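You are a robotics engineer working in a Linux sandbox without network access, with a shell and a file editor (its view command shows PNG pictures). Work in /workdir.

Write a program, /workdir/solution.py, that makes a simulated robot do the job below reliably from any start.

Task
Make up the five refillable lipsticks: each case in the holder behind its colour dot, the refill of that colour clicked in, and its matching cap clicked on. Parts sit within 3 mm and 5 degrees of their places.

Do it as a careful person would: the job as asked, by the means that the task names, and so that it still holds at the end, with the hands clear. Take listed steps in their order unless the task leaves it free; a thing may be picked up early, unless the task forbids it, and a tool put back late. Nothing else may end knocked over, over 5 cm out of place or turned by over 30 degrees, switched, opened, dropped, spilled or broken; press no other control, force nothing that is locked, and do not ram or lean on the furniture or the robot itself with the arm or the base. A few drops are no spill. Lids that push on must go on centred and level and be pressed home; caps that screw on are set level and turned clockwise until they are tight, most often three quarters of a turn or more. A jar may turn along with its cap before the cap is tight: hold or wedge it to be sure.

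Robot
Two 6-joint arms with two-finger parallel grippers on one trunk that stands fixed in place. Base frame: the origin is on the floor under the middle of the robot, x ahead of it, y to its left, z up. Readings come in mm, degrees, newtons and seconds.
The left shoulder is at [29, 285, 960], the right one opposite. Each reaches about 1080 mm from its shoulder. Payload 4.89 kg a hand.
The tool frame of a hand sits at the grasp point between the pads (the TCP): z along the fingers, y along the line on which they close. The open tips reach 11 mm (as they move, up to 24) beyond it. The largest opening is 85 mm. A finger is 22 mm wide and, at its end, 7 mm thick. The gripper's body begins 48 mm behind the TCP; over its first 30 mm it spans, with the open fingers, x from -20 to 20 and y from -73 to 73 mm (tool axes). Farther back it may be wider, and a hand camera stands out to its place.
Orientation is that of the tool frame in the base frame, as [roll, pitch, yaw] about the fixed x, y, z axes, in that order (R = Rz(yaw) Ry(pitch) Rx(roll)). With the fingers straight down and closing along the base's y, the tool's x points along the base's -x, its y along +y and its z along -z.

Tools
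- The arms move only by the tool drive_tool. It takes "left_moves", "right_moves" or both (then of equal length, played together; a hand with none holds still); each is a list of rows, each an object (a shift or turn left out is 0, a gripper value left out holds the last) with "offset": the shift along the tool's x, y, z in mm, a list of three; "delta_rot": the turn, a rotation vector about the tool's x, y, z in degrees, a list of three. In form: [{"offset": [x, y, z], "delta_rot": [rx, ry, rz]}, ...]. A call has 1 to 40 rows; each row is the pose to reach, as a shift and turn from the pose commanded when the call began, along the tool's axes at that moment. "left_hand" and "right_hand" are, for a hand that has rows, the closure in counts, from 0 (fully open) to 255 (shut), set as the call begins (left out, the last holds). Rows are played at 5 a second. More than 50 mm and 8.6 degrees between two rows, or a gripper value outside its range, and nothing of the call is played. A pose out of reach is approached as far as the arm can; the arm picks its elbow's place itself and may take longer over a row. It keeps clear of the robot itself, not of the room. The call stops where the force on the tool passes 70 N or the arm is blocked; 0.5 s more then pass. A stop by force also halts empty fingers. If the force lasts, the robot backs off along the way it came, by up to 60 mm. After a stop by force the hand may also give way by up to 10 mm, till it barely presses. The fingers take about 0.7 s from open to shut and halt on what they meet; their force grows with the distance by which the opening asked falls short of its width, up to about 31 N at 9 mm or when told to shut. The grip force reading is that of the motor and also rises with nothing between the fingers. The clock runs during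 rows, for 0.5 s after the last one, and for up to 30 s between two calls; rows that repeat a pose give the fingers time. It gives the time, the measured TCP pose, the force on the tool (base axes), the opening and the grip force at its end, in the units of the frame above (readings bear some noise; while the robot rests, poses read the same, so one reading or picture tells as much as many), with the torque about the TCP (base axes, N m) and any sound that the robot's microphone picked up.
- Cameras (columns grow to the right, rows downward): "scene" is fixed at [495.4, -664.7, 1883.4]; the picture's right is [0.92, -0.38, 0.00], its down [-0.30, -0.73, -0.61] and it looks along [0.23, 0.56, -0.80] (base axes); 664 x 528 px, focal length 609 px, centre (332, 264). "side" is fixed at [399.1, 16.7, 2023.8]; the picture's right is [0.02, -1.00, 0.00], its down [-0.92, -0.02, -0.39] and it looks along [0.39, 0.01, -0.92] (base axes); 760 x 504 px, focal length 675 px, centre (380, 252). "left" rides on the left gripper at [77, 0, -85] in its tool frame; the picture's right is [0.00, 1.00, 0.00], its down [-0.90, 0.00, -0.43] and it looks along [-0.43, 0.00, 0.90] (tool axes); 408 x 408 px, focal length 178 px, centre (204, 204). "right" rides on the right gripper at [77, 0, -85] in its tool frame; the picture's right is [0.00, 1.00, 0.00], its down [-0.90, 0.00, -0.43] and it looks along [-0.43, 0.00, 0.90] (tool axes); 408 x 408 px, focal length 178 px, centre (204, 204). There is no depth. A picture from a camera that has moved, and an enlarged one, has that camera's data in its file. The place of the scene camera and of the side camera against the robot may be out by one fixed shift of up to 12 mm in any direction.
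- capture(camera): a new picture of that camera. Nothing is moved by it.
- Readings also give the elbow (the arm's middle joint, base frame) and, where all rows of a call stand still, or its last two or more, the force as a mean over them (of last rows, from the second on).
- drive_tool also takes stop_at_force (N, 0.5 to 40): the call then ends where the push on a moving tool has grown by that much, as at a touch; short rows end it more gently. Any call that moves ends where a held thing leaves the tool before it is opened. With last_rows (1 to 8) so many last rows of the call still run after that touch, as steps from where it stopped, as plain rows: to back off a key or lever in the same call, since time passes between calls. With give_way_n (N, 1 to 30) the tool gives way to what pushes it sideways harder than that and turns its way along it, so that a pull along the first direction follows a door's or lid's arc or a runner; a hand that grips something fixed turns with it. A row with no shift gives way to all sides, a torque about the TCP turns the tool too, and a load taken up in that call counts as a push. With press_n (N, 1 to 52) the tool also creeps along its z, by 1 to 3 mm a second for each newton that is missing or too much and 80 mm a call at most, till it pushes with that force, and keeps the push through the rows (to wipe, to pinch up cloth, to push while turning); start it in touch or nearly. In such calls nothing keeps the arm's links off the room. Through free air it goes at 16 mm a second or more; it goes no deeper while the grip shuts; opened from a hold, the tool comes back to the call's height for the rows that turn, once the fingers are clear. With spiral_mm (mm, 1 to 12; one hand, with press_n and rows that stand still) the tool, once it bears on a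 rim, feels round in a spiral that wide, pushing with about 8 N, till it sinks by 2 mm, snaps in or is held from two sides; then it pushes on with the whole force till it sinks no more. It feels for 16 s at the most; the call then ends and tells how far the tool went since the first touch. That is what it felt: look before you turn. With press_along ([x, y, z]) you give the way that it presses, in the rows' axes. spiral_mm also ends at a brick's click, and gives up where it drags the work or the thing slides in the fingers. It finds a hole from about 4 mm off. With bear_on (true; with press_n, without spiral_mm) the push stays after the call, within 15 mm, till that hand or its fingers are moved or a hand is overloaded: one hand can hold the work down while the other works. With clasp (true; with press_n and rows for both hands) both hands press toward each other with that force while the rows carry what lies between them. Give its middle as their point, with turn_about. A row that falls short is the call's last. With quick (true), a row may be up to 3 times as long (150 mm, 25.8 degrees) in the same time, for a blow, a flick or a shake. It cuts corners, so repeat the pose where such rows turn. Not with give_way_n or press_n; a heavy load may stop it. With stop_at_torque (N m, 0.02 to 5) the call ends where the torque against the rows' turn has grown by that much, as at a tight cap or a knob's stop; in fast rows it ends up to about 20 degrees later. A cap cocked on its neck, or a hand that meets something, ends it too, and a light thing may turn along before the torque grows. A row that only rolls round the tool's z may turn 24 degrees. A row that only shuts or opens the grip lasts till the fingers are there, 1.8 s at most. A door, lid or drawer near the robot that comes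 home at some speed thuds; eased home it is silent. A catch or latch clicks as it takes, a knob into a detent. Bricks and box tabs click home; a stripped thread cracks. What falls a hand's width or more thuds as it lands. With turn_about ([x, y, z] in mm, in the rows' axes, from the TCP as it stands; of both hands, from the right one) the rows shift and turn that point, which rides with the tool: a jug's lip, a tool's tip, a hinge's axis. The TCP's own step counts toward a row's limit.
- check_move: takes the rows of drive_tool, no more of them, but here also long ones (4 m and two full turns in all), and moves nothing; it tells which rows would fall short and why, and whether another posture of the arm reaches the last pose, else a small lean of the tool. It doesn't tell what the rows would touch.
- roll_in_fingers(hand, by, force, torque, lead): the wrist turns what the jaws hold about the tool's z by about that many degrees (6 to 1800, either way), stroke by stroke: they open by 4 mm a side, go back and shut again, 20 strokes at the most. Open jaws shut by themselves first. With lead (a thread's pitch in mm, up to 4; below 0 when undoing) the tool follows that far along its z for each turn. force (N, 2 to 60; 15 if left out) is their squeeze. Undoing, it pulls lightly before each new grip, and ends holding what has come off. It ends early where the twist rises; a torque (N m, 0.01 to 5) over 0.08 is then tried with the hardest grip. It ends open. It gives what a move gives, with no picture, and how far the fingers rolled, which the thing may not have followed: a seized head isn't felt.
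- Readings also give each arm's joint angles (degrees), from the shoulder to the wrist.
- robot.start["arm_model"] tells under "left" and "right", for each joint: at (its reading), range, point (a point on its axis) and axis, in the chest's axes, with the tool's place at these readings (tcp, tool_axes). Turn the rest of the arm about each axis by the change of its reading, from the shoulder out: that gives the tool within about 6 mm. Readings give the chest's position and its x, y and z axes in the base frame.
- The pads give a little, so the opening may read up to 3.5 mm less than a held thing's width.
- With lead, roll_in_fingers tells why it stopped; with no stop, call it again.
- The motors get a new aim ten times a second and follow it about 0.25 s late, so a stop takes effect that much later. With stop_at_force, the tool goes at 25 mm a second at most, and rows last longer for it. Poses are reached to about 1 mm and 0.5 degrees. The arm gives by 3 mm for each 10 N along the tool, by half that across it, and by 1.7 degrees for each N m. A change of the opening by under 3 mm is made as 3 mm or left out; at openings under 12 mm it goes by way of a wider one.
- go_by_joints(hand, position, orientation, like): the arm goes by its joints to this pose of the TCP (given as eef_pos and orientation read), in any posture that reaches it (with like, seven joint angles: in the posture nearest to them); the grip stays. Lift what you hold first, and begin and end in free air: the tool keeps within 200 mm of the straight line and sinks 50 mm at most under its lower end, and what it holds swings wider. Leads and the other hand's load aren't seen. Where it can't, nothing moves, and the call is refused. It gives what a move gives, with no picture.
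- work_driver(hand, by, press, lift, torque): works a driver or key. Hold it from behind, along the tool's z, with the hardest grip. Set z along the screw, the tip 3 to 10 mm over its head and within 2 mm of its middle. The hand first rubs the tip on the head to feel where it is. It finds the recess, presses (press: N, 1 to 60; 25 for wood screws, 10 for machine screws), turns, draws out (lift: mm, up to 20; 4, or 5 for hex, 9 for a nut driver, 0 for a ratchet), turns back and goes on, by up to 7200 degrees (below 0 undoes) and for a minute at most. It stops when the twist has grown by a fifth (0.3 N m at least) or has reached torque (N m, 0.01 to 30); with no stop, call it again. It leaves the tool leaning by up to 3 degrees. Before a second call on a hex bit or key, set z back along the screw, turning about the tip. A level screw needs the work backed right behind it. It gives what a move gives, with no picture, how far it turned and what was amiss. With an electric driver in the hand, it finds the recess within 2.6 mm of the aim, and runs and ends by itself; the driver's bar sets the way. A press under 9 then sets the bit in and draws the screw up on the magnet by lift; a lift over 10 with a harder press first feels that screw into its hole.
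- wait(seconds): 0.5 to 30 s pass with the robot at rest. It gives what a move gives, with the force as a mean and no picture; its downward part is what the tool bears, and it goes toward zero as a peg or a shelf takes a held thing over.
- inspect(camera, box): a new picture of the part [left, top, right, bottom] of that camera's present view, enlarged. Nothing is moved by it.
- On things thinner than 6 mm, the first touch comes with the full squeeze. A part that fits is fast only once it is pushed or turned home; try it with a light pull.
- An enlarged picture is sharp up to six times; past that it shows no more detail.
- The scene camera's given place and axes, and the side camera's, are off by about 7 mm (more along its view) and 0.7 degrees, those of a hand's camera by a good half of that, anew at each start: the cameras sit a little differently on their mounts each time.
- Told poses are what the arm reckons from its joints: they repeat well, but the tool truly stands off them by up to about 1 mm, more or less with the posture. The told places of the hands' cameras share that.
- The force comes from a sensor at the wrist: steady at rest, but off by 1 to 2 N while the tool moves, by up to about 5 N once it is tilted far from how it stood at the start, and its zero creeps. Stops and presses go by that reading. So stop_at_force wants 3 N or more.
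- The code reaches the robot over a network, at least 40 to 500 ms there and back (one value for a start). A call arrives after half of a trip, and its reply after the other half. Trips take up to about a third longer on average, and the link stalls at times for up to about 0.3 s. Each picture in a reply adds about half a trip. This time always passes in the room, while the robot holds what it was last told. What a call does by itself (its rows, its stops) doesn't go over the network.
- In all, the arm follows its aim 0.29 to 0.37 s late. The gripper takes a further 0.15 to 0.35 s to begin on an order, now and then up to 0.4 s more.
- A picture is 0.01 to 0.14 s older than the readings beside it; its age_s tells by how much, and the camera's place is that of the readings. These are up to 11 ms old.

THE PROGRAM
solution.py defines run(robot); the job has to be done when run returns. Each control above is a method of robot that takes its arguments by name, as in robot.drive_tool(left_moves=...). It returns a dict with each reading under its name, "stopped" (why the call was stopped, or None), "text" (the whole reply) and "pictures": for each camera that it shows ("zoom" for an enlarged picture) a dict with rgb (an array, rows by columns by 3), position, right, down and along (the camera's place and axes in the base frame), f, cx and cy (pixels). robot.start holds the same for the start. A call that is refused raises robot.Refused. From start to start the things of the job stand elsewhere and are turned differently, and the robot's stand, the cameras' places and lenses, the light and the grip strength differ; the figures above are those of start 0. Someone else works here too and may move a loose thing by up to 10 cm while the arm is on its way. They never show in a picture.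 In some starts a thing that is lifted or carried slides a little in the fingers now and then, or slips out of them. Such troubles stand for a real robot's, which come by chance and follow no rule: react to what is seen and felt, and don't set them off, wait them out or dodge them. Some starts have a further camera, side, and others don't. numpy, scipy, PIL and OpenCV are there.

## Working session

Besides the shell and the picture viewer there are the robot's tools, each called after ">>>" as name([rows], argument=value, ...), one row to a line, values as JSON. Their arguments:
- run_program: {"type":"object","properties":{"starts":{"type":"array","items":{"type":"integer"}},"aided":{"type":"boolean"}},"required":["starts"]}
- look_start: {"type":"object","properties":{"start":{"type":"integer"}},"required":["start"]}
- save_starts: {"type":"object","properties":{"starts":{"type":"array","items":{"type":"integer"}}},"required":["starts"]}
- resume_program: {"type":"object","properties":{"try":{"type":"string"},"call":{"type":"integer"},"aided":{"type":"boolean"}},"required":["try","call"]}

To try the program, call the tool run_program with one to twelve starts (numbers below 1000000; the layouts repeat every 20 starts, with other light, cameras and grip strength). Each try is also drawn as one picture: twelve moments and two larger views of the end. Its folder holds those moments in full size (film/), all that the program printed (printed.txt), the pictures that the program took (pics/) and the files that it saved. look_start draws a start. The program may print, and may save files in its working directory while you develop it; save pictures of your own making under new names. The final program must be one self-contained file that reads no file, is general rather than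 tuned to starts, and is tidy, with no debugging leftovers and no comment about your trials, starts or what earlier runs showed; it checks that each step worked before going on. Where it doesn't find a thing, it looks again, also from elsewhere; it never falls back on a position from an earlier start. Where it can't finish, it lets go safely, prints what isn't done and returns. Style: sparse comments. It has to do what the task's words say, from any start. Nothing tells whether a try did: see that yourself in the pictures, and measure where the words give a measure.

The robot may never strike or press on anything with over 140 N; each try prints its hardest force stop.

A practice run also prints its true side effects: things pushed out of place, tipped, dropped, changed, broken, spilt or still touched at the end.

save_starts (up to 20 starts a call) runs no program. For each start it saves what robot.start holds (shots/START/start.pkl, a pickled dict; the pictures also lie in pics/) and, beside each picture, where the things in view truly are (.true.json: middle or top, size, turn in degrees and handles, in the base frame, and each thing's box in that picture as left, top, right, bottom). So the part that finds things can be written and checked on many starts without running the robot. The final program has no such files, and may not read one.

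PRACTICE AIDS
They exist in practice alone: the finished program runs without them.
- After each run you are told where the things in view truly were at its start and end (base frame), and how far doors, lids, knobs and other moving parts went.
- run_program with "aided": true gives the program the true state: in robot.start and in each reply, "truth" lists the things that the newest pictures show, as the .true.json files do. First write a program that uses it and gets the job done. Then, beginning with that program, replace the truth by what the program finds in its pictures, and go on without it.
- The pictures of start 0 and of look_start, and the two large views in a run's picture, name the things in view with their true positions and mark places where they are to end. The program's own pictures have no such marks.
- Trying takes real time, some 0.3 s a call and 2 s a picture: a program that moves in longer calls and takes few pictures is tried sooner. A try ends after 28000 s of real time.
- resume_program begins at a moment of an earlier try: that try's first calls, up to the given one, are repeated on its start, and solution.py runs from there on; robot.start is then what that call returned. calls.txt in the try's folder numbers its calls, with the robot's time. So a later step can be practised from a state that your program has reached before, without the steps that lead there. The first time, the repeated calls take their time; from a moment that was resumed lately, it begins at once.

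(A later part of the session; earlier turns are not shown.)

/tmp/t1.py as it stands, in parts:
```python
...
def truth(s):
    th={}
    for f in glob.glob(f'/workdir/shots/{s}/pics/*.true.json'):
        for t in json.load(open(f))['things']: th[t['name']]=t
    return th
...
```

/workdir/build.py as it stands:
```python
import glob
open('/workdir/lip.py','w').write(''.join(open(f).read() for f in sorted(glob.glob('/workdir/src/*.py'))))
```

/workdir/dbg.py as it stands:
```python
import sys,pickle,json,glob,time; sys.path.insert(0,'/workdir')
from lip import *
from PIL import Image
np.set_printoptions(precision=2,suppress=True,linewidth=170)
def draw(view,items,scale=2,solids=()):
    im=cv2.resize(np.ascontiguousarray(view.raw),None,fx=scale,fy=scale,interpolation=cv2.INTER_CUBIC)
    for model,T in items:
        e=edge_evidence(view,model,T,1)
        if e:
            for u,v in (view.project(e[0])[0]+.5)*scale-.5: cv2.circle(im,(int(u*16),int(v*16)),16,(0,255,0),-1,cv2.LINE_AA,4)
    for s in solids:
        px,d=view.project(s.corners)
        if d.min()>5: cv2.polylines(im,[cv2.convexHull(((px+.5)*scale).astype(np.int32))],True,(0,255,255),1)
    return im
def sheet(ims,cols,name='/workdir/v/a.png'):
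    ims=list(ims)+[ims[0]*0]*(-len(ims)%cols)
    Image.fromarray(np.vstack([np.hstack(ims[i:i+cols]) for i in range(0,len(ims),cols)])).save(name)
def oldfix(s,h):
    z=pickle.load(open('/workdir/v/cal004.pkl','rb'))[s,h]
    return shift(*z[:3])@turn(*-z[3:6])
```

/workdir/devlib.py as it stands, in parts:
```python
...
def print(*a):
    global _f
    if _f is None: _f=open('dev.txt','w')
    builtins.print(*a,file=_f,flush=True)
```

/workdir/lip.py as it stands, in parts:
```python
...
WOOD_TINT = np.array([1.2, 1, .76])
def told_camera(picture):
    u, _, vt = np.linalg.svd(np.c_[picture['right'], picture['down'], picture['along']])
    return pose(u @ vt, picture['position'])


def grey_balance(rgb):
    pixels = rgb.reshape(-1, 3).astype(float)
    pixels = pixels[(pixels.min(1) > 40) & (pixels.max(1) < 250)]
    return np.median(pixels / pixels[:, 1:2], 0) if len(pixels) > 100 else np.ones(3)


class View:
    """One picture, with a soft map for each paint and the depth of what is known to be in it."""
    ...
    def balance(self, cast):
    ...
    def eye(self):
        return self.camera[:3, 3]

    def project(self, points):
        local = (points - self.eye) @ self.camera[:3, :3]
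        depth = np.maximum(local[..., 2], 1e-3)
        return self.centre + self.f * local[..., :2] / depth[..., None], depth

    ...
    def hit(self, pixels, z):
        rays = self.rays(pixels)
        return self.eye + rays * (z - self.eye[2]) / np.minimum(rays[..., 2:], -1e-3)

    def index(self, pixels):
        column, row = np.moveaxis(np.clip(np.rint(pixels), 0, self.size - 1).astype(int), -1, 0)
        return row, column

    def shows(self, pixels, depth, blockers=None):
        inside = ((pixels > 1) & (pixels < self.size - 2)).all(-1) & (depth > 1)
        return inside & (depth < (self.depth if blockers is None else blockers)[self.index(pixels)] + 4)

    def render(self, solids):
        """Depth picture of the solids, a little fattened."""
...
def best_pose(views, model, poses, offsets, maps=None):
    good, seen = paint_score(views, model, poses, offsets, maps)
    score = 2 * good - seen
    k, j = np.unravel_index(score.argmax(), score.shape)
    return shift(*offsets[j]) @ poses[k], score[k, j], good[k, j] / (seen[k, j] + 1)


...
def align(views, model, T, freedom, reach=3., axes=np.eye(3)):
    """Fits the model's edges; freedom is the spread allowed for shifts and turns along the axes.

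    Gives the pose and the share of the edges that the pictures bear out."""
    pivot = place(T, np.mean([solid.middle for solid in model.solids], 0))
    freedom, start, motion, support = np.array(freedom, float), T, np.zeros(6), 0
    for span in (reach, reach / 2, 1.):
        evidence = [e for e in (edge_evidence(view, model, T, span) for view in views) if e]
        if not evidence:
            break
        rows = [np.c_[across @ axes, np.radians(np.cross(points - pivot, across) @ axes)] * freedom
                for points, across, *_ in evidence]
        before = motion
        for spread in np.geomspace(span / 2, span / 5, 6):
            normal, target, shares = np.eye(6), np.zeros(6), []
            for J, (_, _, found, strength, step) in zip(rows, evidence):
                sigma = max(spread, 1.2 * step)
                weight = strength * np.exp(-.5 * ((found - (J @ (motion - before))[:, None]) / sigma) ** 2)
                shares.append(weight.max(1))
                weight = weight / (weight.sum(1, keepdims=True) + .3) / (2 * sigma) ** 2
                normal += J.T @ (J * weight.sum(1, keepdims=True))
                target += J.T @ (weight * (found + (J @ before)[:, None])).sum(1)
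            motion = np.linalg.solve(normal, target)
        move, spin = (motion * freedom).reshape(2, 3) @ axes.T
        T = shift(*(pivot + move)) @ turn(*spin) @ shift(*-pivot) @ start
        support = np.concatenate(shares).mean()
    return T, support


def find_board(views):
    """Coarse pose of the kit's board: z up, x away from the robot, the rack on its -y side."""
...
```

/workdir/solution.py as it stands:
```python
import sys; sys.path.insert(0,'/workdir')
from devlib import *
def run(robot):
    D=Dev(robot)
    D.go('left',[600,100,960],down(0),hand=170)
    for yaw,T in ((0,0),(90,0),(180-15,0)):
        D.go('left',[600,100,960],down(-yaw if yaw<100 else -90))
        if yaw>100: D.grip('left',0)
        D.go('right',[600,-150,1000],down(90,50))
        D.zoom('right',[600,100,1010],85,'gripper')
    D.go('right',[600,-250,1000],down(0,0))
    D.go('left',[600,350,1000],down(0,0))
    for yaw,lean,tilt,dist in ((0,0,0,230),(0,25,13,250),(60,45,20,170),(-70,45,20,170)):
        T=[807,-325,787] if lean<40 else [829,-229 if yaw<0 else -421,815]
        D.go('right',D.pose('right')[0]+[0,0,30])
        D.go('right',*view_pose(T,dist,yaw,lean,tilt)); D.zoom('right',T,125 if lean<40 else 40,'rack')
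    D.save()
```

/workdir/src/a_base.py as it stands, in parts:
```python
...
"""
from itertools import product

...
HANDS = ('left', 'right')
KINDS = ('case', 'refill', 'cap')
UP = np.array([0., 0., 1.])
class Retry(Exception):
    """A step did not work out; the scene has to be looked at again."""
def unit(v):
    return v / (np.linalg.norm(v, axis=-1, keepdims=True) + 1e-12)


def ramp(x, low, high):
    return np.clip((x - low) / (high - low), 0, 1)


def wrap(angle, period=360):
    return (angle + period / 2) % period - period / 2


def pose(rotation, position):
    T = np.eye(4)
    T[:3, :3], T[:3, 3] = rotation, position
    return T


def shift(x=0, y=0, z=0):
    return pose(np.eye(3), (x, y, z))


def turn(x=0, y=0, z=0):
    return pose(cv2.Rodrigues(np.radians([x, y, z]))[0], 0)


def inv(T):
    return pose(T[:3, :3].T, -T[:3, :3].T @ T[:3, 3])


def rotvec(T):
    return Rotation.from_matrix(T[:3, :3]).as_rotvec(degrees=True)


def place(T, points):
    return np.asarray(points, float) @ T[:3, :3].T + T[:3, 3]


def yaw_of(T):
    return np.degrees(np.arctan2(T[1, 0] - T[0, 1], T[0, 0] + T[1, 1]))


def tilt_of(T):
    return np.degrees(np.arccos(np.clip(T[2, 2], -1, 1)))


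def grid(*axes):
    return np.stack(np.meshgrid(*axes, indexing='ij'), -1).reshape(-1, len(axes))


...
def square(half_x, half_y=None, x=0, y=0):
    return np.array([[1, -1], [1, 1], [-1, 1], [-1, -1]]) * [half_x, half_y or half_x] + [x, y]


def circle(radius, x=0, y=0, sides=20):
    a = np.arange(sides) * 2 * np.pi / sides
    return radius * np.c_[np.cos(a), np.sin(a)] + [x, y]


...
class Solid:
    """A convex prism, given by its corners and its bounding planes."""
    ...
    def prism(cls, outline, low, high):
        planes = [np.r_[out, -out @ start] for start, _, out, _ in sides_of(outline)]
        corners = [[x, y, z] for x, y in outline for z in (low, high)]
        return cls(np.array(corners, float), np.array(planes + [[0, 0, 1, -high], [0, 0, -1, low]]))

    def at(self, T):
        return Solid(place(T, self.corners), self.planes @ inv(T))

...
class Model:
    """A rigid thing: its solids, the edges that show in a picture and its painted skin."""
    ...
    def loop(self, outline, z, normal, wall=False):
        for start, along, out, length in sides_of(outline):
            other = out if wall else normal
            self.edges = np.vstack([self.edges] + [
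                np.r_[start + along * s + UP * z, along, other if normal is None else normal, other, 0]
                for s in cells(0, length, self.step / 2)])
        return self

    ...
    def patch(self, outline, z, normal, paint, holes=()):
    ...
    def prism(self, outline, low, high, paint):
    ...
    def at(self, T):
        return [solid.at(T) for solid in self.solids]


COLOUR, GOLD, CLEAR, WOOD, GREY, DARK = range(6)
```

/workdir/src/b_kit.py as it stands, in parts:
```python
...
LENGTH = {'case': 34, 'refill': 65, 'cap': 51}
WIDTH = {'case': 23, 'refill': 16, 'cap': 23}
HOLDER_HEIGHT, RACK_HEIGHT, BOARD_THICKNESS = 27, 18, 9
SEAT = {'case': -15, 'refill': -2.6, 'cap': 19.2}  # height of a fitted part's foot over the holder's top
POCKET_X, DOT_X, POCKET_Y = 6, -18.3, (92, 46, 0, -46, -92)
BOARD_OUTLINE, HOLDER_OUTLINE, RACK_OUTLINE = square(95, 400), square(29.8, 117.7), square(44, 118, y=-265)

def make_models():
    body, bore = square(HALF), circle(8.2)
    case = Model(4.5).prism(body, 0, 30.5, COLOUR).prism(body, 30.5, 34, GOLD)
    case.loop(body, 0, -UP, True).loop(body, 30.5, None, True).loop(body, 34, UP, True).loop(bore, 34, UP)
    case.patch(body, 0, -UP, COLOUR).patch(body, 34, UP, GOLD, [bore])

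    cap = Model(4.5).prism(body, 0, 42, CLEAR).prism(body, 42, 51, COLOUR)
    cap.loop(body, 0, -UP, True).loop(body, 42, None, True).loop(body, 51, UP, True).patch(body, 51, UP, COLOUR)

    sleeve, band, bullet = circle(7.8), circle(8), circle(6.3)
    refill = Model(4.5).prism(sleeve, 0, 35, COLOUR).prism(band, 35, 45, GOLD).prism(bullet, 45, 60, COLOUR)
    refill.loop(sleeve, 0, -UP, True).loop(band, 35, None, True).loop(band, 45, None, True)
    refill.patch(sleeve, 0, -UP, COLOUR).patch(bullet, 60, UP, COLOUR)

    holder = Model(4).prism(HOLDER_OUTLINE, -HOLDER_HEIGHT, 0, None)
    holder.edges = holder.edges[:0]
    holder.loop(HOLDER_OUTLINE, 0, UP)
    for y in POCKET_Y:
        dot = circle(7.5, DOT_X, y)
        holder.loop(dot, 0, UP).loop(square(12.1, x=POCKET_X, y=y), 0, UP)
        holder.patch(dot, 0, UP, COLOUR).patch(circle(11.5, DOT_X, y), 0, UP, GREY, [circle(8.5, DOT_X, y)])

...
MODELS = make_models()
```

View /workdir/v/a.png

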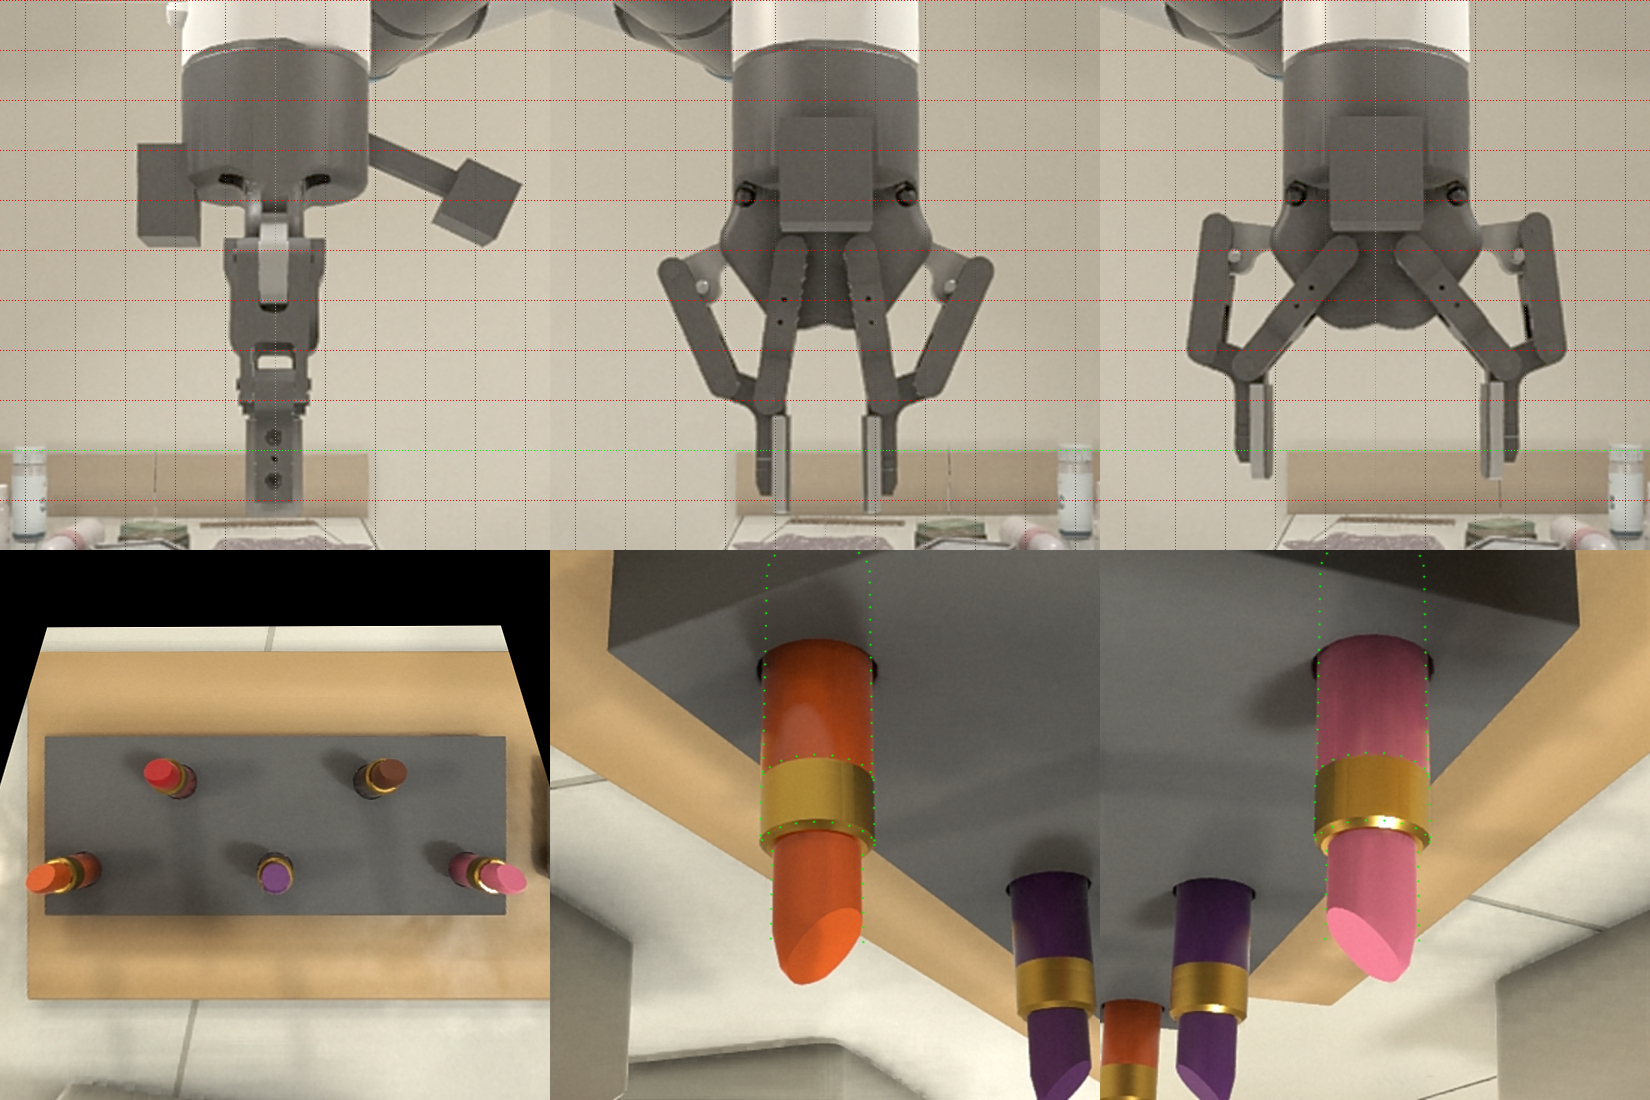

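```bash
cd /workdir
python3 - <<'E'
import re
s=open('/workdir/src/b_kit.py').read()
s=s.replace("square(44, 118, y=-265)","square(45, 115, y=-265)")
s=s.replace("""    sleeve, band, bullet = circle(7.8), circle(8), circle(6.3)
    refill = Model(4.5).prism(sleeve, 0, 35, COLOUR).prism(band, 35, 45, GOLD).prism(bullet, 45, 60, COLOUR)
    refill.loop(sleeve, 0, -UP, True).loop(band, 35, None, True).loop(band, 45, None, True)
    refill.patch(sleeve, 0, -UP, COLOUR).patch(bullet, 60, UP, COLOUR)
""","""    sleeve, band, bullet = circle(7.8), circle(8), circle(6.2)
    refill = Model(4.5).prism(sleeve, 0, 35.4, COLOUR).prism(band, 35.4, 45, GOLD).prism(bullet, 46, 57, COLOUR)
    refill.loop(sleeve, 0, -UP, True).loop(band, 35.4, None, True).loop(band, 45, None, True)
    refill.loop(bullet, 46, None, True).patch(sleeve, 0, -UP, COLOUR).patch(bullet, 59, UP, COLOUR)
    refill.solids.append(Solid.prism(circle(5.5), 57, 65))
""")
open('/workdir/src/b_kit.py','w').write(s)
E
cat > src/d_arm.py <<'E'


# Moving

DOWN = np.diag([-1., 1, -1, 1])
SHUT, OPEN = 0, 85
TIP = 24  # how far the nearly shut fingers reach beyond the TCP


def upright_tool(yaw=0, lean=0):
    """Fingers down, the camera on the robot's side at yaw 0; a lean lifts the fingers away from that side."""
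    return turn(z=yaw) @ turn(y=-lean) @ DOWN


def lean_of(tool):
    return tilt_of(tool @ DOWN)


def gripper_boxes(gap):
    """Boxes (low corner, high corner) in the tool frame; the first four are the slim ends of the fingers."""
    inner, tip = gap / 2, TIP + .3 - 13.3 * (gap / OPEN) ** 3
    boxes = []
    for half, near, far, top, end in ((11, 0, 7.5, -38, 0), (7.5, 7.5, 14, -40, -7), (15, -1, 31, -56, -39)):
        for side in (1, -1):
            ys = sorted([side * (inner + near), side * (inner + far)])
            boxes.append(((-half, ys[0], tip + top), (half, ys[1], tip + end)))
    wide = 64 + gap / 7
    return boxes + [((-20, -wide, -100), (20, wide, -48)), ((-16, -wide + 12, -48), (16, wide - 12, tip - 56)),
                    ((-38, -38, -240), (38, 38, -100)), ((-56, -20, -124), (-30, 20, -80))]


@cache
def gripper_solids(gap):
    return [Solid.prism(square((b[0] - a[0]) / 2, (b[1] - a[1]) / 2, (a[0] + b[0]) / 2, (a[1] + b[1]) / 2), a[2], b[2])
            for k, (a, b) in enumerate(gripper_boxes(gap)) if k != 7]


@cache
def gripper_points(gap):
    clouds = []
    for k, (low, high) in enumerate(gripper_boxes(gap) + [((60, -22, -120), (102, 22, -76))]):
        step = 5.5 if k < 4 else 14
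        cloud = grid(*(np.linspace(a, b, int(np.ceil(abs(b - a) / step)) + 1) for a, b in zip(low, high)))
        clouds.append(cloud[((cloud == low) | (cloud == high)).any(1)])
    return np.vstack(clouds)


class Arm:
    def __init__(self, robot, side):
        self.robot, self.side = robot, side
        start = robot.start
        model = start['arm_model'][side]
        chest = pose(np.transpose(start['chest axes']), start['chest position'])
        self.used = np.ptp(model['range'], axis=1) > 0
        self.home, self.limits = np.array(model['at'])[self.used], np.array(model['range'])[self.used]
        self.points = place(chest, model['point'])[self.used]
        self.axes = unit(np.array(model['axis'])[self.used] @ chest[:3, :3].T)
        self.rest = chest @ pose(np.transpose(model['tool_axes']), model['tcp'])
        self.base = self.points[0]
        self.offset = np.eye(4)  # from this arm's own reckoning to the frame that both arms share
        self.read(start)
        self.picture = start['pictures'].get(side) or robot.capture(camera=side)['pictures'][side]
        self.mount = inv(self.tool) @ told_camera(self.picture)
        self.fix, self.cast = np.eye(4), grey_balance(self.picture['rgb'])
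        self.parking = shift(self.base[0] + 420, self.base[1], self.base[2] + 80) @ DOWN

    def read(self, reply):
        rotation = Rotation.from_euler('xyz', reply[self.side + '_orientation'], degrees=True).as_matrix()
        self.reckoned = pose(rotation, reply[self.side + '_eef_pos'])
        self.gap = reply[self.side + '_finger_gap']
        self.joints = np.array(reply[self.side + '_joint angles'])[self.used]

    @property
    def tool(self):
        return self.offset @ self.reckoned

    def forward(self, joints):
        T, points, axes = np.eye(4), [], []
        for point, axis, angle in zip(self.points, self.axes, np.radians(joints - self.home)):
            points.append(place(T, point))
            axes.append(T[:3, :3] @ axis)
            rotation = cv2.Rodrigues(axis * angle)[0]
            T = T @ pose(rotation, point - rotation @ point)
        return T @ self.rest, np.array(points), np.array(axes)

    def solve(self, tool, floor=-np.inf):
        """Joint angles for the pose, or None if it is near the arm's limits or puts the wrist near the floor."""
        joints = self.home.copy()
        for _ in range(40):
            now, points, axes = self.forward(joints)
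            error = np.r_[tool[:3, 3] - now[:3, 3], 200 * np.radians(rotvec(tool @ inv(now)))]
            if np.linalg.norm(error) < .5:
                joints[-1] = wrap(joints[-1])
                free = (joints > self.limits[:, 0] + 14).all() and (joints < self.limits[:, 1] - 14).all()
                return joints if free and points[2:, 2].min() > floor + 95 else None
            J = np.c_[np.cross(axes, now[:3, 3] - points), 200 * axes]
            step = np.degrees(np.linalg.solve(J @ J.T + 25 * np.eye(6), J @ error))
            joints = np.maximum(joints + step * min(1, 30 / np.abs(step).max()), [-360, -360, 8, -360, -360, -360])
        return None

    def line(self, start, end, step=40):
        """Poses along a straight way, with the wrist rolling the way that its joint allows."""
        yaws = [yaw_of(T @ DOWN) for T in (start, end)]
        tilts = [rotvec(T @ DOWN @ turn(z=-yaw)) for T, yaw in zip((start, end), yaws)]
        swing = wrap(yaws[1] - yaws[0])
        if abs(swing) > 15:
            a, b = self.solve(start), self.solve(end)
            if b is not None:
                rough = ((b - (self.joints if a is None else a)) * self.axes[:, 2])[[0, -1]].sum()
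                swing = rough + wrap(swing - rough)
        way, tilt = end[:3, 3] - start[:3, 3], tilts[1] - tilts[0]
        count = int(max(np.linalg.norm(way) / step, (abs(swing) + np.linalg.norm(tilt)) / min(8, step / 4))) + 1
        return [shift(*(start[:3, 3] + s * way)) @ turn(*(tilts[0] + s * tilt)) @ turn(z=yaws[0] + s * swing) @ DOWN
                for s in np.arange(1, count + 1) / count]

    def drive(self, poses, gap=None, **options):
        """Plays the poses; gives what was heard and why it stopped, if it did."""
        heard = ''
        if gap is not None:
            options[self.side + '_hand'] = 255 if gap == SHUT else int(np.clip(3 * (OPEN - gap), 0, 255))
        while poses:
            steps = [inv(self.tool) @ T for T in poses[:40]]
            count = next((k for k, T in enumerate(steps) if np.linalg.norm(rotvec(T)) > 160), len(steps))
            rows = [{'offset': T[:3, 3].tolist(), 'delta_rot': rotvec(T).tolist()} for T in steps[:count]]
            try:
                reply = self.robot.drive_tool(**{self.side + '_moves': rows}, **options)
            except self.robot.Refused as refusal:
                raise Retry(f'a move was refused: {refusal}')
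            self.read(reply)
            heard += str(reply.get('heard', ''))
            if reply['stopped']:
                return heard, reply['stopped']
            poses = poses[count:]
        return heard, None

    def go(self, *targets, step=40, **options):
        poses, last = [], self.tool
        for target in targets:
            poses += self.line(last, target, step) + [target]
            last = target
        return self.drive(poses, **options)

    def grip(self, gap):
        self.drive([self.tool], gap)

    def press(self, force, rows=3, **options):
        along = self.tool[:3, :3].T @ -UP
        return self.drive([self.tool] * rows, press_n=force, press_along=along.tolist(), **options)

    def view_pose(self, target, yaw, lean, slant, distance):
        """A pose that sees the target from that distance, slant degrees off the tool's z."""
        tool = upright_tool(yaw, lean)
        spot = (self.mount @ self.fix)[:3, 3] + place(turn(y=-slant), distance * UP)
        return shift(*(target - place(tool, spot))) @ tool

    def look(self, points):
        """A picture enlarged to the points."""
        whole = View(self.picture, self.cast)
        whole.camera = self.tool @ self.mount @ self.fix
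        pixels = np.clip(whole.project(np.asarray(points, float))[0], 0, whole.size)
        side = int(np.clip(np.ptp(pixels, axis=0).max(), whole.size.min() / 6, whole.size.min()))
        left, top = np.clip((pixels.min(0) + pixels.max(0) - side) / 2, 0, whole.size - side).astype(int).tolist()
        if side > .9 * whole.size.min():
            picture = self.robot.capture(camera=self.side)['pictures'][self.side]
        else:
            picture = self.robot.inspect(camera=self.side, box=[left, top, left + side, top + side])['pictures']['zoom']
        view = View(picture, self.cast)
        view.camera = self.offset @ view.told @ self.fix
        view.tool = self.offset @ view.told @ inv(self.mount)
        view.fingers = view.depth = view.render([solid.at(view.tool) for solid in gripper_solids(round(self.gap))])
        return view
E
cat > src/e_scene.py <<'E'


# The scene

PALETTE = {'red': (1.0, .17, .19), 'pink': (1.3, .62, .85), 'orange': (1.3, .55, .22), 'purple': (.48, .22, .62),
           'brown': (.6, .36, .27)}


class Part:
    def __init__(self, kind, colour):
        self.kind, self.colour, self.model = kind, colour, MODELS[kind]
        self.pose = self.last_seen = None
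        self.fitted, self.failures = False, 0

    def __str__(self):
        return f'{self.colour} {self.kind}'


def ball(centre, radius):
    return centre + radius * np.vstack([np.eye(3), -np.eye(3)])


def middle(kind, T):
    return place(T, UP * LENGTH[kind] / 2)


def tints(views, model, T):
    """The colour of each well seen face, relative to the board's brightness."""
    skin = model.skin[model.paint == COLOUR]
    points, normals = place(T, skin[:, :3]), skin[:, 3:6] @ T[:3, :3].T
    faces = np.abs(skin[:, 3:6]).argmax(1) * 2 + (skin[:, 3:6].sum(1) > 0)
    found = []
    for view in views:
        pixels, depth = view.project(points)
        seen = view.shows(pixels, depth) & ((unit(view.eye - points) * normals).sum(1) > .25)
        wood = view.rgb[..., 1][view.maps[WOOD] > .9]
        level = np.percentile(wood, 70) if len(wood) > 2000 else .7 * np.percentile(view.rgb[..., 1], 80)
        for face in np.unique(faces[seen]):
            samples = view.rgb[view.index(pixels[seen & (faces == face)])]
            if len(samples) > 3:
                found.append(np.median(samples, 0) / level)
    return np.reshape(found, (-1, 3))


def colour_costs(samples):
    """How badly each colour of the palette explains the samples, given any shade and white glare."""
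    costs = []
    for tint in PALETTE.values():
        shade, glare = grid(np.linspace(-1.2, .5, 18), np.r_[0, np.geomspace(.005, 1, 20)]).T
        looks = (np.exp(shade)[:, None] ** 2.2 * np.power(tint, 2.2) + glare[:, None]) ** (1 / 2.2)
        error = (np.linalg.norm(samples[:, None] - looks, axis=-1) / (.05 * samples.max(1, keepdims=True) + .01)) ** 2
        error += ((shade + .2) / .35) ** 2 + 6 * np.sqrt(glare)
        costs.append(np.log1p(error.min(1)).mean() if len(samples) else 5.)
    return np.array(costs)


def attitudes(kind):
    """The ways a part can rest, as poses about its middle, each with the height of that middle."""
    centred = shift(z=-LENGTH[kind] / 2)
    ends = [0] if kind == 'refill' else [0, 180]
    ways = [(LENGTH[kind] / 2, [turn(z=a) @ turn(y=end) @ centred for a in range(0, 1 if kind == 'refill' else 90, 15)])
            for end in ends]
    return ways + [(WIDTH[kind] / 2, [turn(z=a) @ turn(y=90) @ centred for a in range(0, 360, 15)])]


RESTING, FREE = (3, 3, .3, .2, .2, 8), (3, 3, 3, 8, 8, 8)


class Scene:
    """Where the kit and its parts are, as far as is known."""

    def __init__(self, board):
        self.board, self.holder = board, board @ shift(z=HOLDER_HEIGHT)
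        self.pockets = {}
        self.parts = {(kind, colour): Part(kind, colour) for kind in KINDS for colour in PALETTE}

    @property
    def table(self):
        return self.board[2, 3] - BOARD_THICKNESS

    def furniture(self):
        table = Solid.prism(square(400, 900), -60, -BOARD_THICKNESS).at(self.board)
        return [table] + MODELS['board'].at(self.board) + MODELS['holder'].at(self.holder)

    def part_solids(self, but=()):
        return [solid for part in self.parts.values() if part.pose is not None and part not in but
                for solid in part.model.at(part.pose)]

    def ground(self, point):
        probe = np.r_[point[:2], 0]
        tops = [solid.corners[:, 2].max() for solid in self.furniture()[1:] if solid.distance(probe + solid.middle * UP) < 0]
        return max(tops, default=self.table)

    def seat(self, part):
        return self.holder @ shift(POCKET_X, self.pockets[part.colour], SEAT[part.kind])

    def cover(self, view, but=()):
        """Tells the view what may hide the parts in `but`."""
        view.depth = np.minimum(view.fingers, view.render(self.furniture()[2:] + self.part_solids(but)))

    def locate_holder(self, view, spread):
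        """The holder's pose as this view alone has it, or None."""
        T, model = self.holder, MODELS['holder']
        view.depth = np.minimum(view.fingers, view.render(self.part_solids()))
        while spread > 1:
            near = np.linspace(-spread, spread, 2 * min(int(spread / 3) + 2, 12) + 1)
            poses = [T @ turn(z=a * spread) for a in (-.2, -.1, 0, .1, .2)]
            T, _, fill = best_pose([view], model, poses, grid(near, near, [-spread / 2, 0, spread / 2]))
            spread /= 4
        T, support = align([view], model, T, (3, 3, 5, .3, .3, 2))
        return T if support > .3 and fill > .6 else None

    def in_work_area(self, point):
        x, y, _ = place(inv(self.board), point)
        return -330 < x < 170 and abs(y) < 520

    def explain(self, views, seed, hue, kinds):
        """The part and resting pose that best explain a patch of colour on the ray `seed`."""
        maps = {}
        for view in views:
            maps[view] = view.maps.copy()
            maps[view][COLOUR] *= ramp(np.abs(wrap(view.hue - hue)), 30, 15)
        guesses = []
        coarse, fine = np.arange(-15, 16, 5), np.arange(-3, 3.1, 1.5)
        for kind in kinds:
            model = MODELS[kind]
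            for height, poses in attitudes(kind):
                painted = np.mean([place(T, model.skin[model.paint == COLOUR, :3]) for T in poses], (0, 1))[2] + height
                floors = {self.ground(seed(self.board[2, 3] + painted + rise)) for rise in (-9, 0, 18, 27)}
                if height > 15 and self.holder[2, 3] - max(floors) < 1:
                    floors.add(self.holder[2, 3] + SEAT['case'])
                if height > 30 and max(floors) > self.board[2, 3]:
                    floors.add(self.board[2, 3])
                for floor in floors:
                    spot = np.r_[seed(floor + painted)[:2], floor + height]
                    starts = [shift(*(spot - place(T, model.skin[model.paint == COLOUR, :3]).mean(0) * [1, 1, 0])) @ T
                              for T in poses]
                    guesses.append((kind, *best_pose(views, model, starts, grid(coarse, coarse, [0]), maps)))
        results = []
        for kind, T, *_ in sorted(guesses, key=lambda g: -g[2])[:4]:
            model = MODELS[kind]
            about = shift(*place(T, model.skin[model.paint == COLOUR, :3]).mean(0))
            flips = (0, 180) if kind == 'cap' and abs(T[2, 2]) < .5 else (0,)
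            for flip in flips:
                poses = [about @ turn(z=flip + a) @ inv(about) @ T for a in (-10, -5, 0, 5, 10)]
                U = best_pose(views, model, poses, grid(fine, fine, [0]), maps)[0]
                U, support = align(views, model, U, RESTING)
                _, score, fill = best_pose(views, model, [U], np.zeros((1, 3)), maps)
                results.append((score * (support + .2), kind, U, fill, support))
        return max(results, key=lambda r: r[0])

    def detect(self, views):
        """Finds the loose parts that the views show; gives (kind, pose, colour costs) for each."""
        dots = [Solid.prism(circle(9, DOT_X, y), -1, .5).at(self.holder) for y in POCKET_Y]
        kinds = [kind for kind in KINDS if not all(self.parts[kind, colour].fitted for colour in PALETTE)]
        left, found = {}, []

        def account_for(solids):
            for view in views:
                depth = view.render(solids)
                view.depth = np.minimum(view.depth, depth)
                left[view] &= ~np.isfinite(cv2.erode(depth, np.ones((5, 5), np.uint8)))

        for view in views:
            self.cover(view)
            pixels = np.dstack(np.meshgrid(*map(np.arange, view.size)))
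            x, y, _ = np.moveaxis(place(inv(self.board), view.hit(pixels, self.board[2, 3] + 25)), -1, 0)
            left[view] = (view.maps[COLOUR] > .8) & ~np.isfinite(view.fingers) & (-330 < x) & (x < 170) & (np.abs(y) < 520)
        account_for(dots + self.part_solids())
        for _ in range(30):
            patches = []
            for view, (low, high) in product(views, ((-110, -55), (-55, -12), (-12, 8), (8, 32))):
                mask = (left[view] & (view.hue > low) & (view.hue <= high)).astype(np.uint8)
                count, labels, stats, centres = cv2.connectedComponentsWithStats(
                    cv2.morphologyEx(mask, cv2.MORPH_OPEN, np.ones((3, 3), np.uint8)))
                for k in range(1, count):
                    scale = view.project(view.hit(centres[k], self.board[2, 3] + 25))[1] / view.f
                    patches.append((stats[k, 4] * scale ** 2, view, labels, k, centres[k]))
            area, view, labels, k, centre = max(patches, key=lambda p: p[0], default=[0] * 5)
            if area < 70 or not kinds:
                break
            _, kind, T, fill, support = self.explain(views, lambda z: view.hit(centre, z), np.median(view.hue[labels == k]), kinds)
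            before = left[view][labels == k].sum()
            trace('detect', kind, middle(kind, T), tilt_of(T), area, fill, support)
            if fill > .65 and support > .25 and all(np.linalg.norm(middle(kind, T) - middle(*f[:2])) > 13 for f in found):
                found.append((kind, T, colour_costs(tints(views, MODELS[kind], T)), tints(views, MODELS[kind], T)))
                account_for(MODELS[kind].at(T))
            if left[view][labels == k].sum() > .8 * before:
                left[view] &= labels != k
        return found
E
cat > src/f_job.py <<'E'


# The job

class Job:
    def __init__(self, robot):
        self.robot = robot
        self.arms = [Arm(robot, side) for side in HANDS]
        self.scene = None

    def clearance(self, tool, gap, obstacles, held=None):
        """Least distance from the hand, and the points that it holds, to the obstacles."""
        local = gripper_points(round(gap))
        points = place(tool, local if held is None else np.vstack([local, held]))
        low, high = points.min(0) - 25, points.max(0) + 25
        near = [s for s in obstacles if (s.corners.max(0) > low).all() and (s.corners.min(0) < high).all()]
        least = min((solid.distance(points).min() for solid in near), default=25)
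        x, y, z = place(inv(self.scene.board) @ tool, local[local[:, 2] < -45]).T
        clutter = np.minimum(np.maximum(105 - x, z - 55), np.maximum(np.minimum(165 - x, 520 - np.abs(y)), z - 150))
        return min(least, clutter.min() + 10)

    def travel(self, arm, goal, gap=None, part=None, hold=None):
        """Goes to the goal over whatever stands between, no higher than it has to."""
        for other in self.arms:
            if other is not arm and np.linalg.norm((other.tool - other.parking)[:3, 3]) > 20:
                self.follow(other, other.parking)
        self.follow(arm, goal, gap, part, hold)

    def follow(self, arm, goal, gap=None, part=None, hold=None):
        obstacles = self.scene.furniture() + self.scene.part_solids([part])
        held = None if part is None else place(hold, part.model.edges[::3, :3])
        start, width = arm.tool, max(arm.gap, gap or 0)
        for height in min(start[2, 3], goal[2, 3]) + np.arange(0, 300, 10):
            ends = [shift(z=max(0, height - T[2, 3])) @ T for T in (start, goal)]
            if all(self.clearance(T, width, obstacles, held) > 10 for T in ends[:1] + arm.line(*ends, step=20)):
                break
        stops = [T for T, end in zip(ends, (start, goal)) if T[2, 3] > end[2, 3]] + [goal]
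        _, stopped = arm.go(*stops, gap=gap, step=45 if part is None else 30)
        if stopped:
            raise Retry(stopped)

    def look_from(self, arm, target, radius, yaw, lean, slant, distance):
        """Looks at the target from about that side; the pose is drawn toward the shoulder till it is in reach."""
        tool = arm.view_pose(target, yaw, lean, slant, distance)
        inward = unit((arm.base - tool[:3, 3]) * [1, 1, 0])
        obstacles = self.scene.furniture() + self.scene.part_solids()
        while self.clearance(tool, OPEN, obstacles) < 20:
            tool = shift(z=10) @ tool
        for back in range(0, 151, 25):
            goal = shift(*back * inward) @ tool
            if arm.solve(shift(z=20) @ goal, self.scene.table) is not None:
                self.travel(arm, goal, OPEN)
                return arm.look(ball(target, radius))
        return None

    def heading(self, arm, point):
        way = point - arm.base
        return np.degrees(np.arctan2(way[1], way[0]))

    def find_kit(self):
        pictures = list(self.robot.start['pictures'].values())
        for _ in range(3):
            board = find_board([View(picture, grey_balance(picture['rgb'])) for picture in pictures])
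            if board is not None:
                self.scene = Scene(board)
                return
            for arm in self.arms:
                arm.go(arm.parking @ turn(y=20), gap=OPEN)
            pictures = [self.robot.capture(camera=name)['pictures'][name] for name in ('scene',) + HANDS]
        raise Retry('the kit was not found')

    def find_holder(self, arm, spread):
        scene = self.scene
        for yaw, distance in ((0, 300), (35, 340), (-35, 380)):
            view = self.look_from(arm, scene.holder[:3, 3], 220, yaw, 25, 13, distance)
            holder = view and scene.locate_holder(view, spread)
            if holder is not None:
                scene.holder = shift(*holder[:3, 3]) @ turn(z=yaw_of(holder))
                return view
            spread = 110
        raise Retry('the holder was not found')

    def calibrate(self, arm):
        """Finds how the hand's camera really sits, from several views of the holder; gives the holder's pose."""
        scene, sightings = self.scene, []
        side = np.sign(arm.base[1])
        marks = MODELS['holder'].edges[::15, :3]
        for yaw, lean, slant in ((0, 35, 15), (0, 0, 5), (60, 0, 10), (130, 0, 10), (120, -25, 10), (0, -10, 10),
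                                 (-60, 0, 10), (-70, 25, 15), (60, 25, 15)):
            if len(sightings) >= 7:
                break
            view = self.look_from(arm, place(scene.holder, (0, 25 * side, 0)), 125, yaw * side, lean, slant, 195)
            holder = view and scene.locate_holder(view, 24)
            if holder is not None:
                seen = marks[view.shows(*view.project(place(holder, marks)))]
                sightings.append((view, seen, unit(place(inv(view.camera) @ holder, seen))))
        if len(sightings) < 4:
            raise Retry('the holder was not seen well enough')

        def unpack(x):
            return shift(*x[:3]) @ turn(*x[3:6]), shift(*x[6:9]) @ turn(z=x[9])

        def misfit(x):
            fix, holder = unpack(x)
            errors = [200 * (unit(place(inv(view.told @ fix) @ holder, seen)) - rays) for view, seen, rays in sightings]
            return np.r_[np.vstack(errors).ravel(), x[:3] / 5, x[3:6] * 2]

        guess = np.r_[np.zeros(6), scene.holder[:3, 3], yaw_of(scene.holder)]
        fit = least_squares(misfit, guess, loss='soft_l1', f_scale=.4)
        trace('calibrate', arm.side, fit.x, fit.fun.std(), len(sightings))
        if np.median(np.abs(fit.fun)) > .6:
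            raise Retry('the views of the holder disagree')
        arm.fix, holder = unpack(fit.x)
        views = [view for view, *_ in sightings]
        wood = np.vstack([view.rgb[(view.maps[WOOD] > .5) & (view.raw.max(-1) < 250) & (view.raw.min(-1) > 50)] for view in views])
        arm.cast = arm.cast * np.median(wood / wood[:, 1:2], 0) / WOOD_TINT
        for view in views:
            view.camera = view.told @ arm.fix
            view.balance(arm.cast)
        return holder, views

    def read_dots(self, views):
        dot = Model(2.5).patch(circle(6), 0, UP, COLOUR)
        samples = [tints(views, dot, self.scene.holder @ shift(DOT_X, y)) for y in POCKET_Y]
        trace('dots', samples)
        _, colours = linear_sum_assignment([colour_costs(s) for s in samples])
        self.scene.pockets = {list(PALETTE)[k]: y for k, y in zip(colours, POCKET_Y)}

    def set_up(self):
        self.find_kit()
        scene = self.scene
        first, second = sorted(self.arms, key=lambda arm: np.linalg.norm(arm.base - scene.holder[:3, 3]))
        for arm in self.arms:
            self.follow(arm, arm.parking, OPEN)
        self.find_holder(first, 48)
        scene.board = scene.holder @ shift(z=-HOLDER_HEIGHT)
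        scene.holder, views = self.calibrate(first)
        scene.board = scene.holder @ shift(z=-HOLDER_HEIGHT)
        self.read_dots(views)
        holder, _ = self.calibrate(second)
        second.offset = shift(*(scene.holder - holder)[:3, 3])

    def survey(self, centre, turned=0):
        """Looks over the area about the centre and takes stock of the loose parts in it."""
        scene = self.scene
        arm = min(self.arms, key=lambda arm: np.linalg.norm(arm.base - centre))
        views = [self.look_from(arm, centre, 175, self.heading(arm, centre) / 2 + turned + yaw, lean, slant, 260)
                 for yaw, lean, slant in ((35, 25, 13), (0, 0, 8), (-35, 25, 13))]
        views = [view for view in views if view]
        trace('views', views)
        return scene.detect(views)


def trace(*what):
    pass


def run(robot):
    job = Job(robot)
    job.set_up()
    for y in (-265, 265):
        job.survey(place(job.scene.board, (0, y, 20)))
E
sed -i 's/^from itertools import product/from functools import cache\nfrom itertools import product/' src/a_base.py
cat > stub.py <<'E'
import sys, pickle, time, traceback, zlib
sys.path.insert(0, '/workdir')
import numpy as np
import lip
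np.set_printoptions(precision=2, suppress=True, linewidth=200)

class Rec:
    def __init__(self, robot):
        self._r = robot; self.Refused = robot.Refused; self.n = 0; self.t = 0
        self.f = open('rec.pkl', 'wb'); self.log = open('dev.txt', 'w')
        self.truth = {}; self.note(robot.start)
        pickle.dump(('start', {}, robot.start), self.f)
        self.start = {k: v for k, v in robot.start.items() if k != 'truth'}
    def note(self, r):
        for t in r.get('truth') or []:
            old = self.truth.get(t['name'])
            if old and (np.abs(np.subtract(old['centre'], t['centre'])).max() > 2 or abs(old['tilt']-t['tilt']) > 2) and 'lipstick' in t['name']:
                self.say('      TRUE', t['name'], t['centre'], t['yaw'], t['tilt'])
            self.truth[t['name']] = t
    def say(self, *a):
        print(f'[{self.n} {self.t:.0f}s]', *[round(float(x), 2) if isinstance(x, (float, np.floating)) else x for x in a], file=self.log, flush=True)
    def __getattr__(self, name):
        def call(**kw):
            self.n += 1
            r = getattr(self._r, name)(**kw)
            pickle.dump((name, kw, r), self.f); self.f.flush()
            self.t = r.get('t', self.t)
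            if r.get('stopped') or r.get('heard'):
                self.say('    ', name, 'STOP' if r.get('stopped') else '', str(r.get('stopped') or '')[:150].replace('the force on the tool changed by as much as was asked; the commanded pose now lies on the row\'s line, as far along as', 'touch'), r.get('heard', ''))
            self.note(r)
            return {k: v for k, v in r.items() if k != 'truth'}
        return call

def run(robot):
    rec = Rec(robot)
    lip.trace = lambda *a: rec.say(*a) if a[0] not in ('views', 'dots') else None
    lip.print = lambda *a: (rec.say('PRINT', *a), print(*a))
    t = time.time()
    try:
        lip.run(rec)
    except Exception:
        rec.say(traceback.format_exc()); print(traceback.format_exc()[-600:])
    rec.say('END real', time.time() - t, 'cpu', time.process_time())
E
python3 build.py; cp stub.py solution.py
```

```text
(no output)
```

>>> run_program(starts=[10], aided=true)

```text
start 10: the program ran to its end; ended at 7 s after 2 calls; force stops 0; side effects: none; picture: runs/010_start10/film.png
truly, at the start (base frame, mm): red lipstick case middle [837.0, 151.0, 786.0], turned 12.0 degrees; pink lipstick case middle [817.0, 49.0, 786.0], turned -95.0 degrees; orange lipstick case middle [817.0, 265.0, 786.0], turned -88.0 degrees; purple lipstick case middle [817.0, 103.0, 786.0], turned -81.0 degrees; brown lipstick case middle [817.0, 211.0, 786.0], turned -74.0 degrees; red lipstick refill middle [835.0, -423.0, 801.0], turned -90.0 degrees; pink lipstick refill middle [879.0, -279.0, 801.0], turned -90.0 degrees; orange lipstick refill middle [879.0, -471.0, 801.0], turned -90.0 degrees; purple lipstick refill middle [879.0, -375.0, 801.0], turned -90.0 degrees; brown lipstick refill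 middle [835.0, -327.0, 801.0], turned -90.0 degrees; red lipstick cap middle [897.0, 49.0, 794.0], turned -80.0 degrees; pink lipstick cap middle [902.0, 224.0, 780.0], turned -168.0 degrees; orange lipstick cap middle [912.0, 106.0, 780.0], turned -162.0 degrees; purple lipstick cap middle [897.0, 265.0, 794.0], turned -98.0 degrees; brown lipstick cap middle [897.0, 157.0, 794.0], turned -104.0 degrees; side hook middle [1024.0, 125.0, 815.0], turned 108.0 degrees
truly, at the end (base frame, mm): red lipstick case middle [837.0, 151.0, 786.0], turned 12.0 degrees; pink lipstick case middle [817.0, 49.0, 786.0], turned -95.0 degrees; orange lipstick case middle [817.0, 265.0, 786.0], turned -88.0 degrees; purple lipstick case middle [817.0, 103.0, 786.0], turned -81.0 degrees; brown lipstick case middle [817.0, 211.0, 786.0], turned -74.0 degrees; red lipstick refill middle [835.0, -423.0, 801.0], turned -90.0 degrees; pink lipstick refill middle [879.0, -279.0, 801.0], turned -90.0 degrees; orange lipstick refill middle [879.0, -471.0, 801.0], turned -90.0 degrees; purple lipstick refill middle [879.0, -375.0, 801.0], turned -90.0 degrees; brown lipstick refill middle [835.0, -327.0, 801.0], turned -90.0 degrees; red lipstick cap middle [897.0, 49.0, 794.0], turned -80.0 degrees; pink lipstick cap middle [902.0, 224.0, 780.0], turned -168.0 degrees; orange lipstick cap middle [912.0, 106.0, 780.0], turned -162.0 degrees; purple lipstick cap middle [897.0, 265.0, 794.0], turned -98.0 degrees; brown lipstick cap middle [897.0, 157.0, 794.0], turned -104.0 degrees; clear plastic bag middle [656.0, 602.0, 773.0]
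le "/workdir/lip.py", line 529, in go
    return self.drive(poses, **options)
           ~~~~~~~~~~^^^^^^^^^^^^^^^^^^
  File "/workdir/lip.py", line 514, in drive
    reply = self.robot.drive_tool(**{self.side + '_moves': rows}, **options)
  File "solution.py", line 30, in call
    self.note(r)
    ~~~~~~~~~^^^
  File "solution.py", line 17, in note
    if old and (np.abs(np.subtract(old['centre'], t['centre'])).max() > 2 or abs(old['tilt']-t['tilt']) > 2) and 'lipstick' in t['name']:
                                                                                 ~~~^^^^^^^^
KeyError: 'tilt'
```

```bash
cd /workdir; cat $(ls -d runs/* | tail -1)/dev.txt
```

```text
[2 7s] Traceback (most recent call last):
  File "solution.py", line 40, in run
    lip.run(rec)
    ~~~~~~~^^^^^
  File "/workdir/lip.py", line 909, in run
    job.set_up()
    ~~~~~~~~~~^^
  File "/workdir/lip.py", line 883, in set_up
    self.follow(arm, arm.parking, OPEN)
    ~~~~~~~~~~~^^^^^^^^^^^^^^^^^^^^^^^^
  File "/workdir/lip.py", line 787, in follow
    _, stopped = arm.go(*stops, gap=gap, step=45 if part is None else 30)
                 ~~~~~~^^^^^^^^^^^^^^^^^^^^^^^^^^^^^^^^^^^^^^^^^^^^^^^^^^
  File "/workdir/lip.py", line 529, in go
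    return self.drive(poses, **options)
           ~~~~~~~~~~^^^^^^^^^^^^^^^^^^
  File "/workdir/lip.py", line 514, in drive
    reply = self.robot.drive_tool(**{self.side + '_moves': rows}, **options)
  File "solution.py", line 30, in call
    self.note(r)
    ~~~~~~~~~^^^
  File "solution.py", line 17, in note
    if old and (np.abs(np.subtract(old['centre'], t['centre'])).max() > 2 or abs(old['tilt']-t['tilt']) > 2) and 'lipstick' in t['name']:
                                                                                 ~~~^^^^^^^^
KeyError: 'tilt'

[2 7s] END real 12.55 cpu 3.12
```

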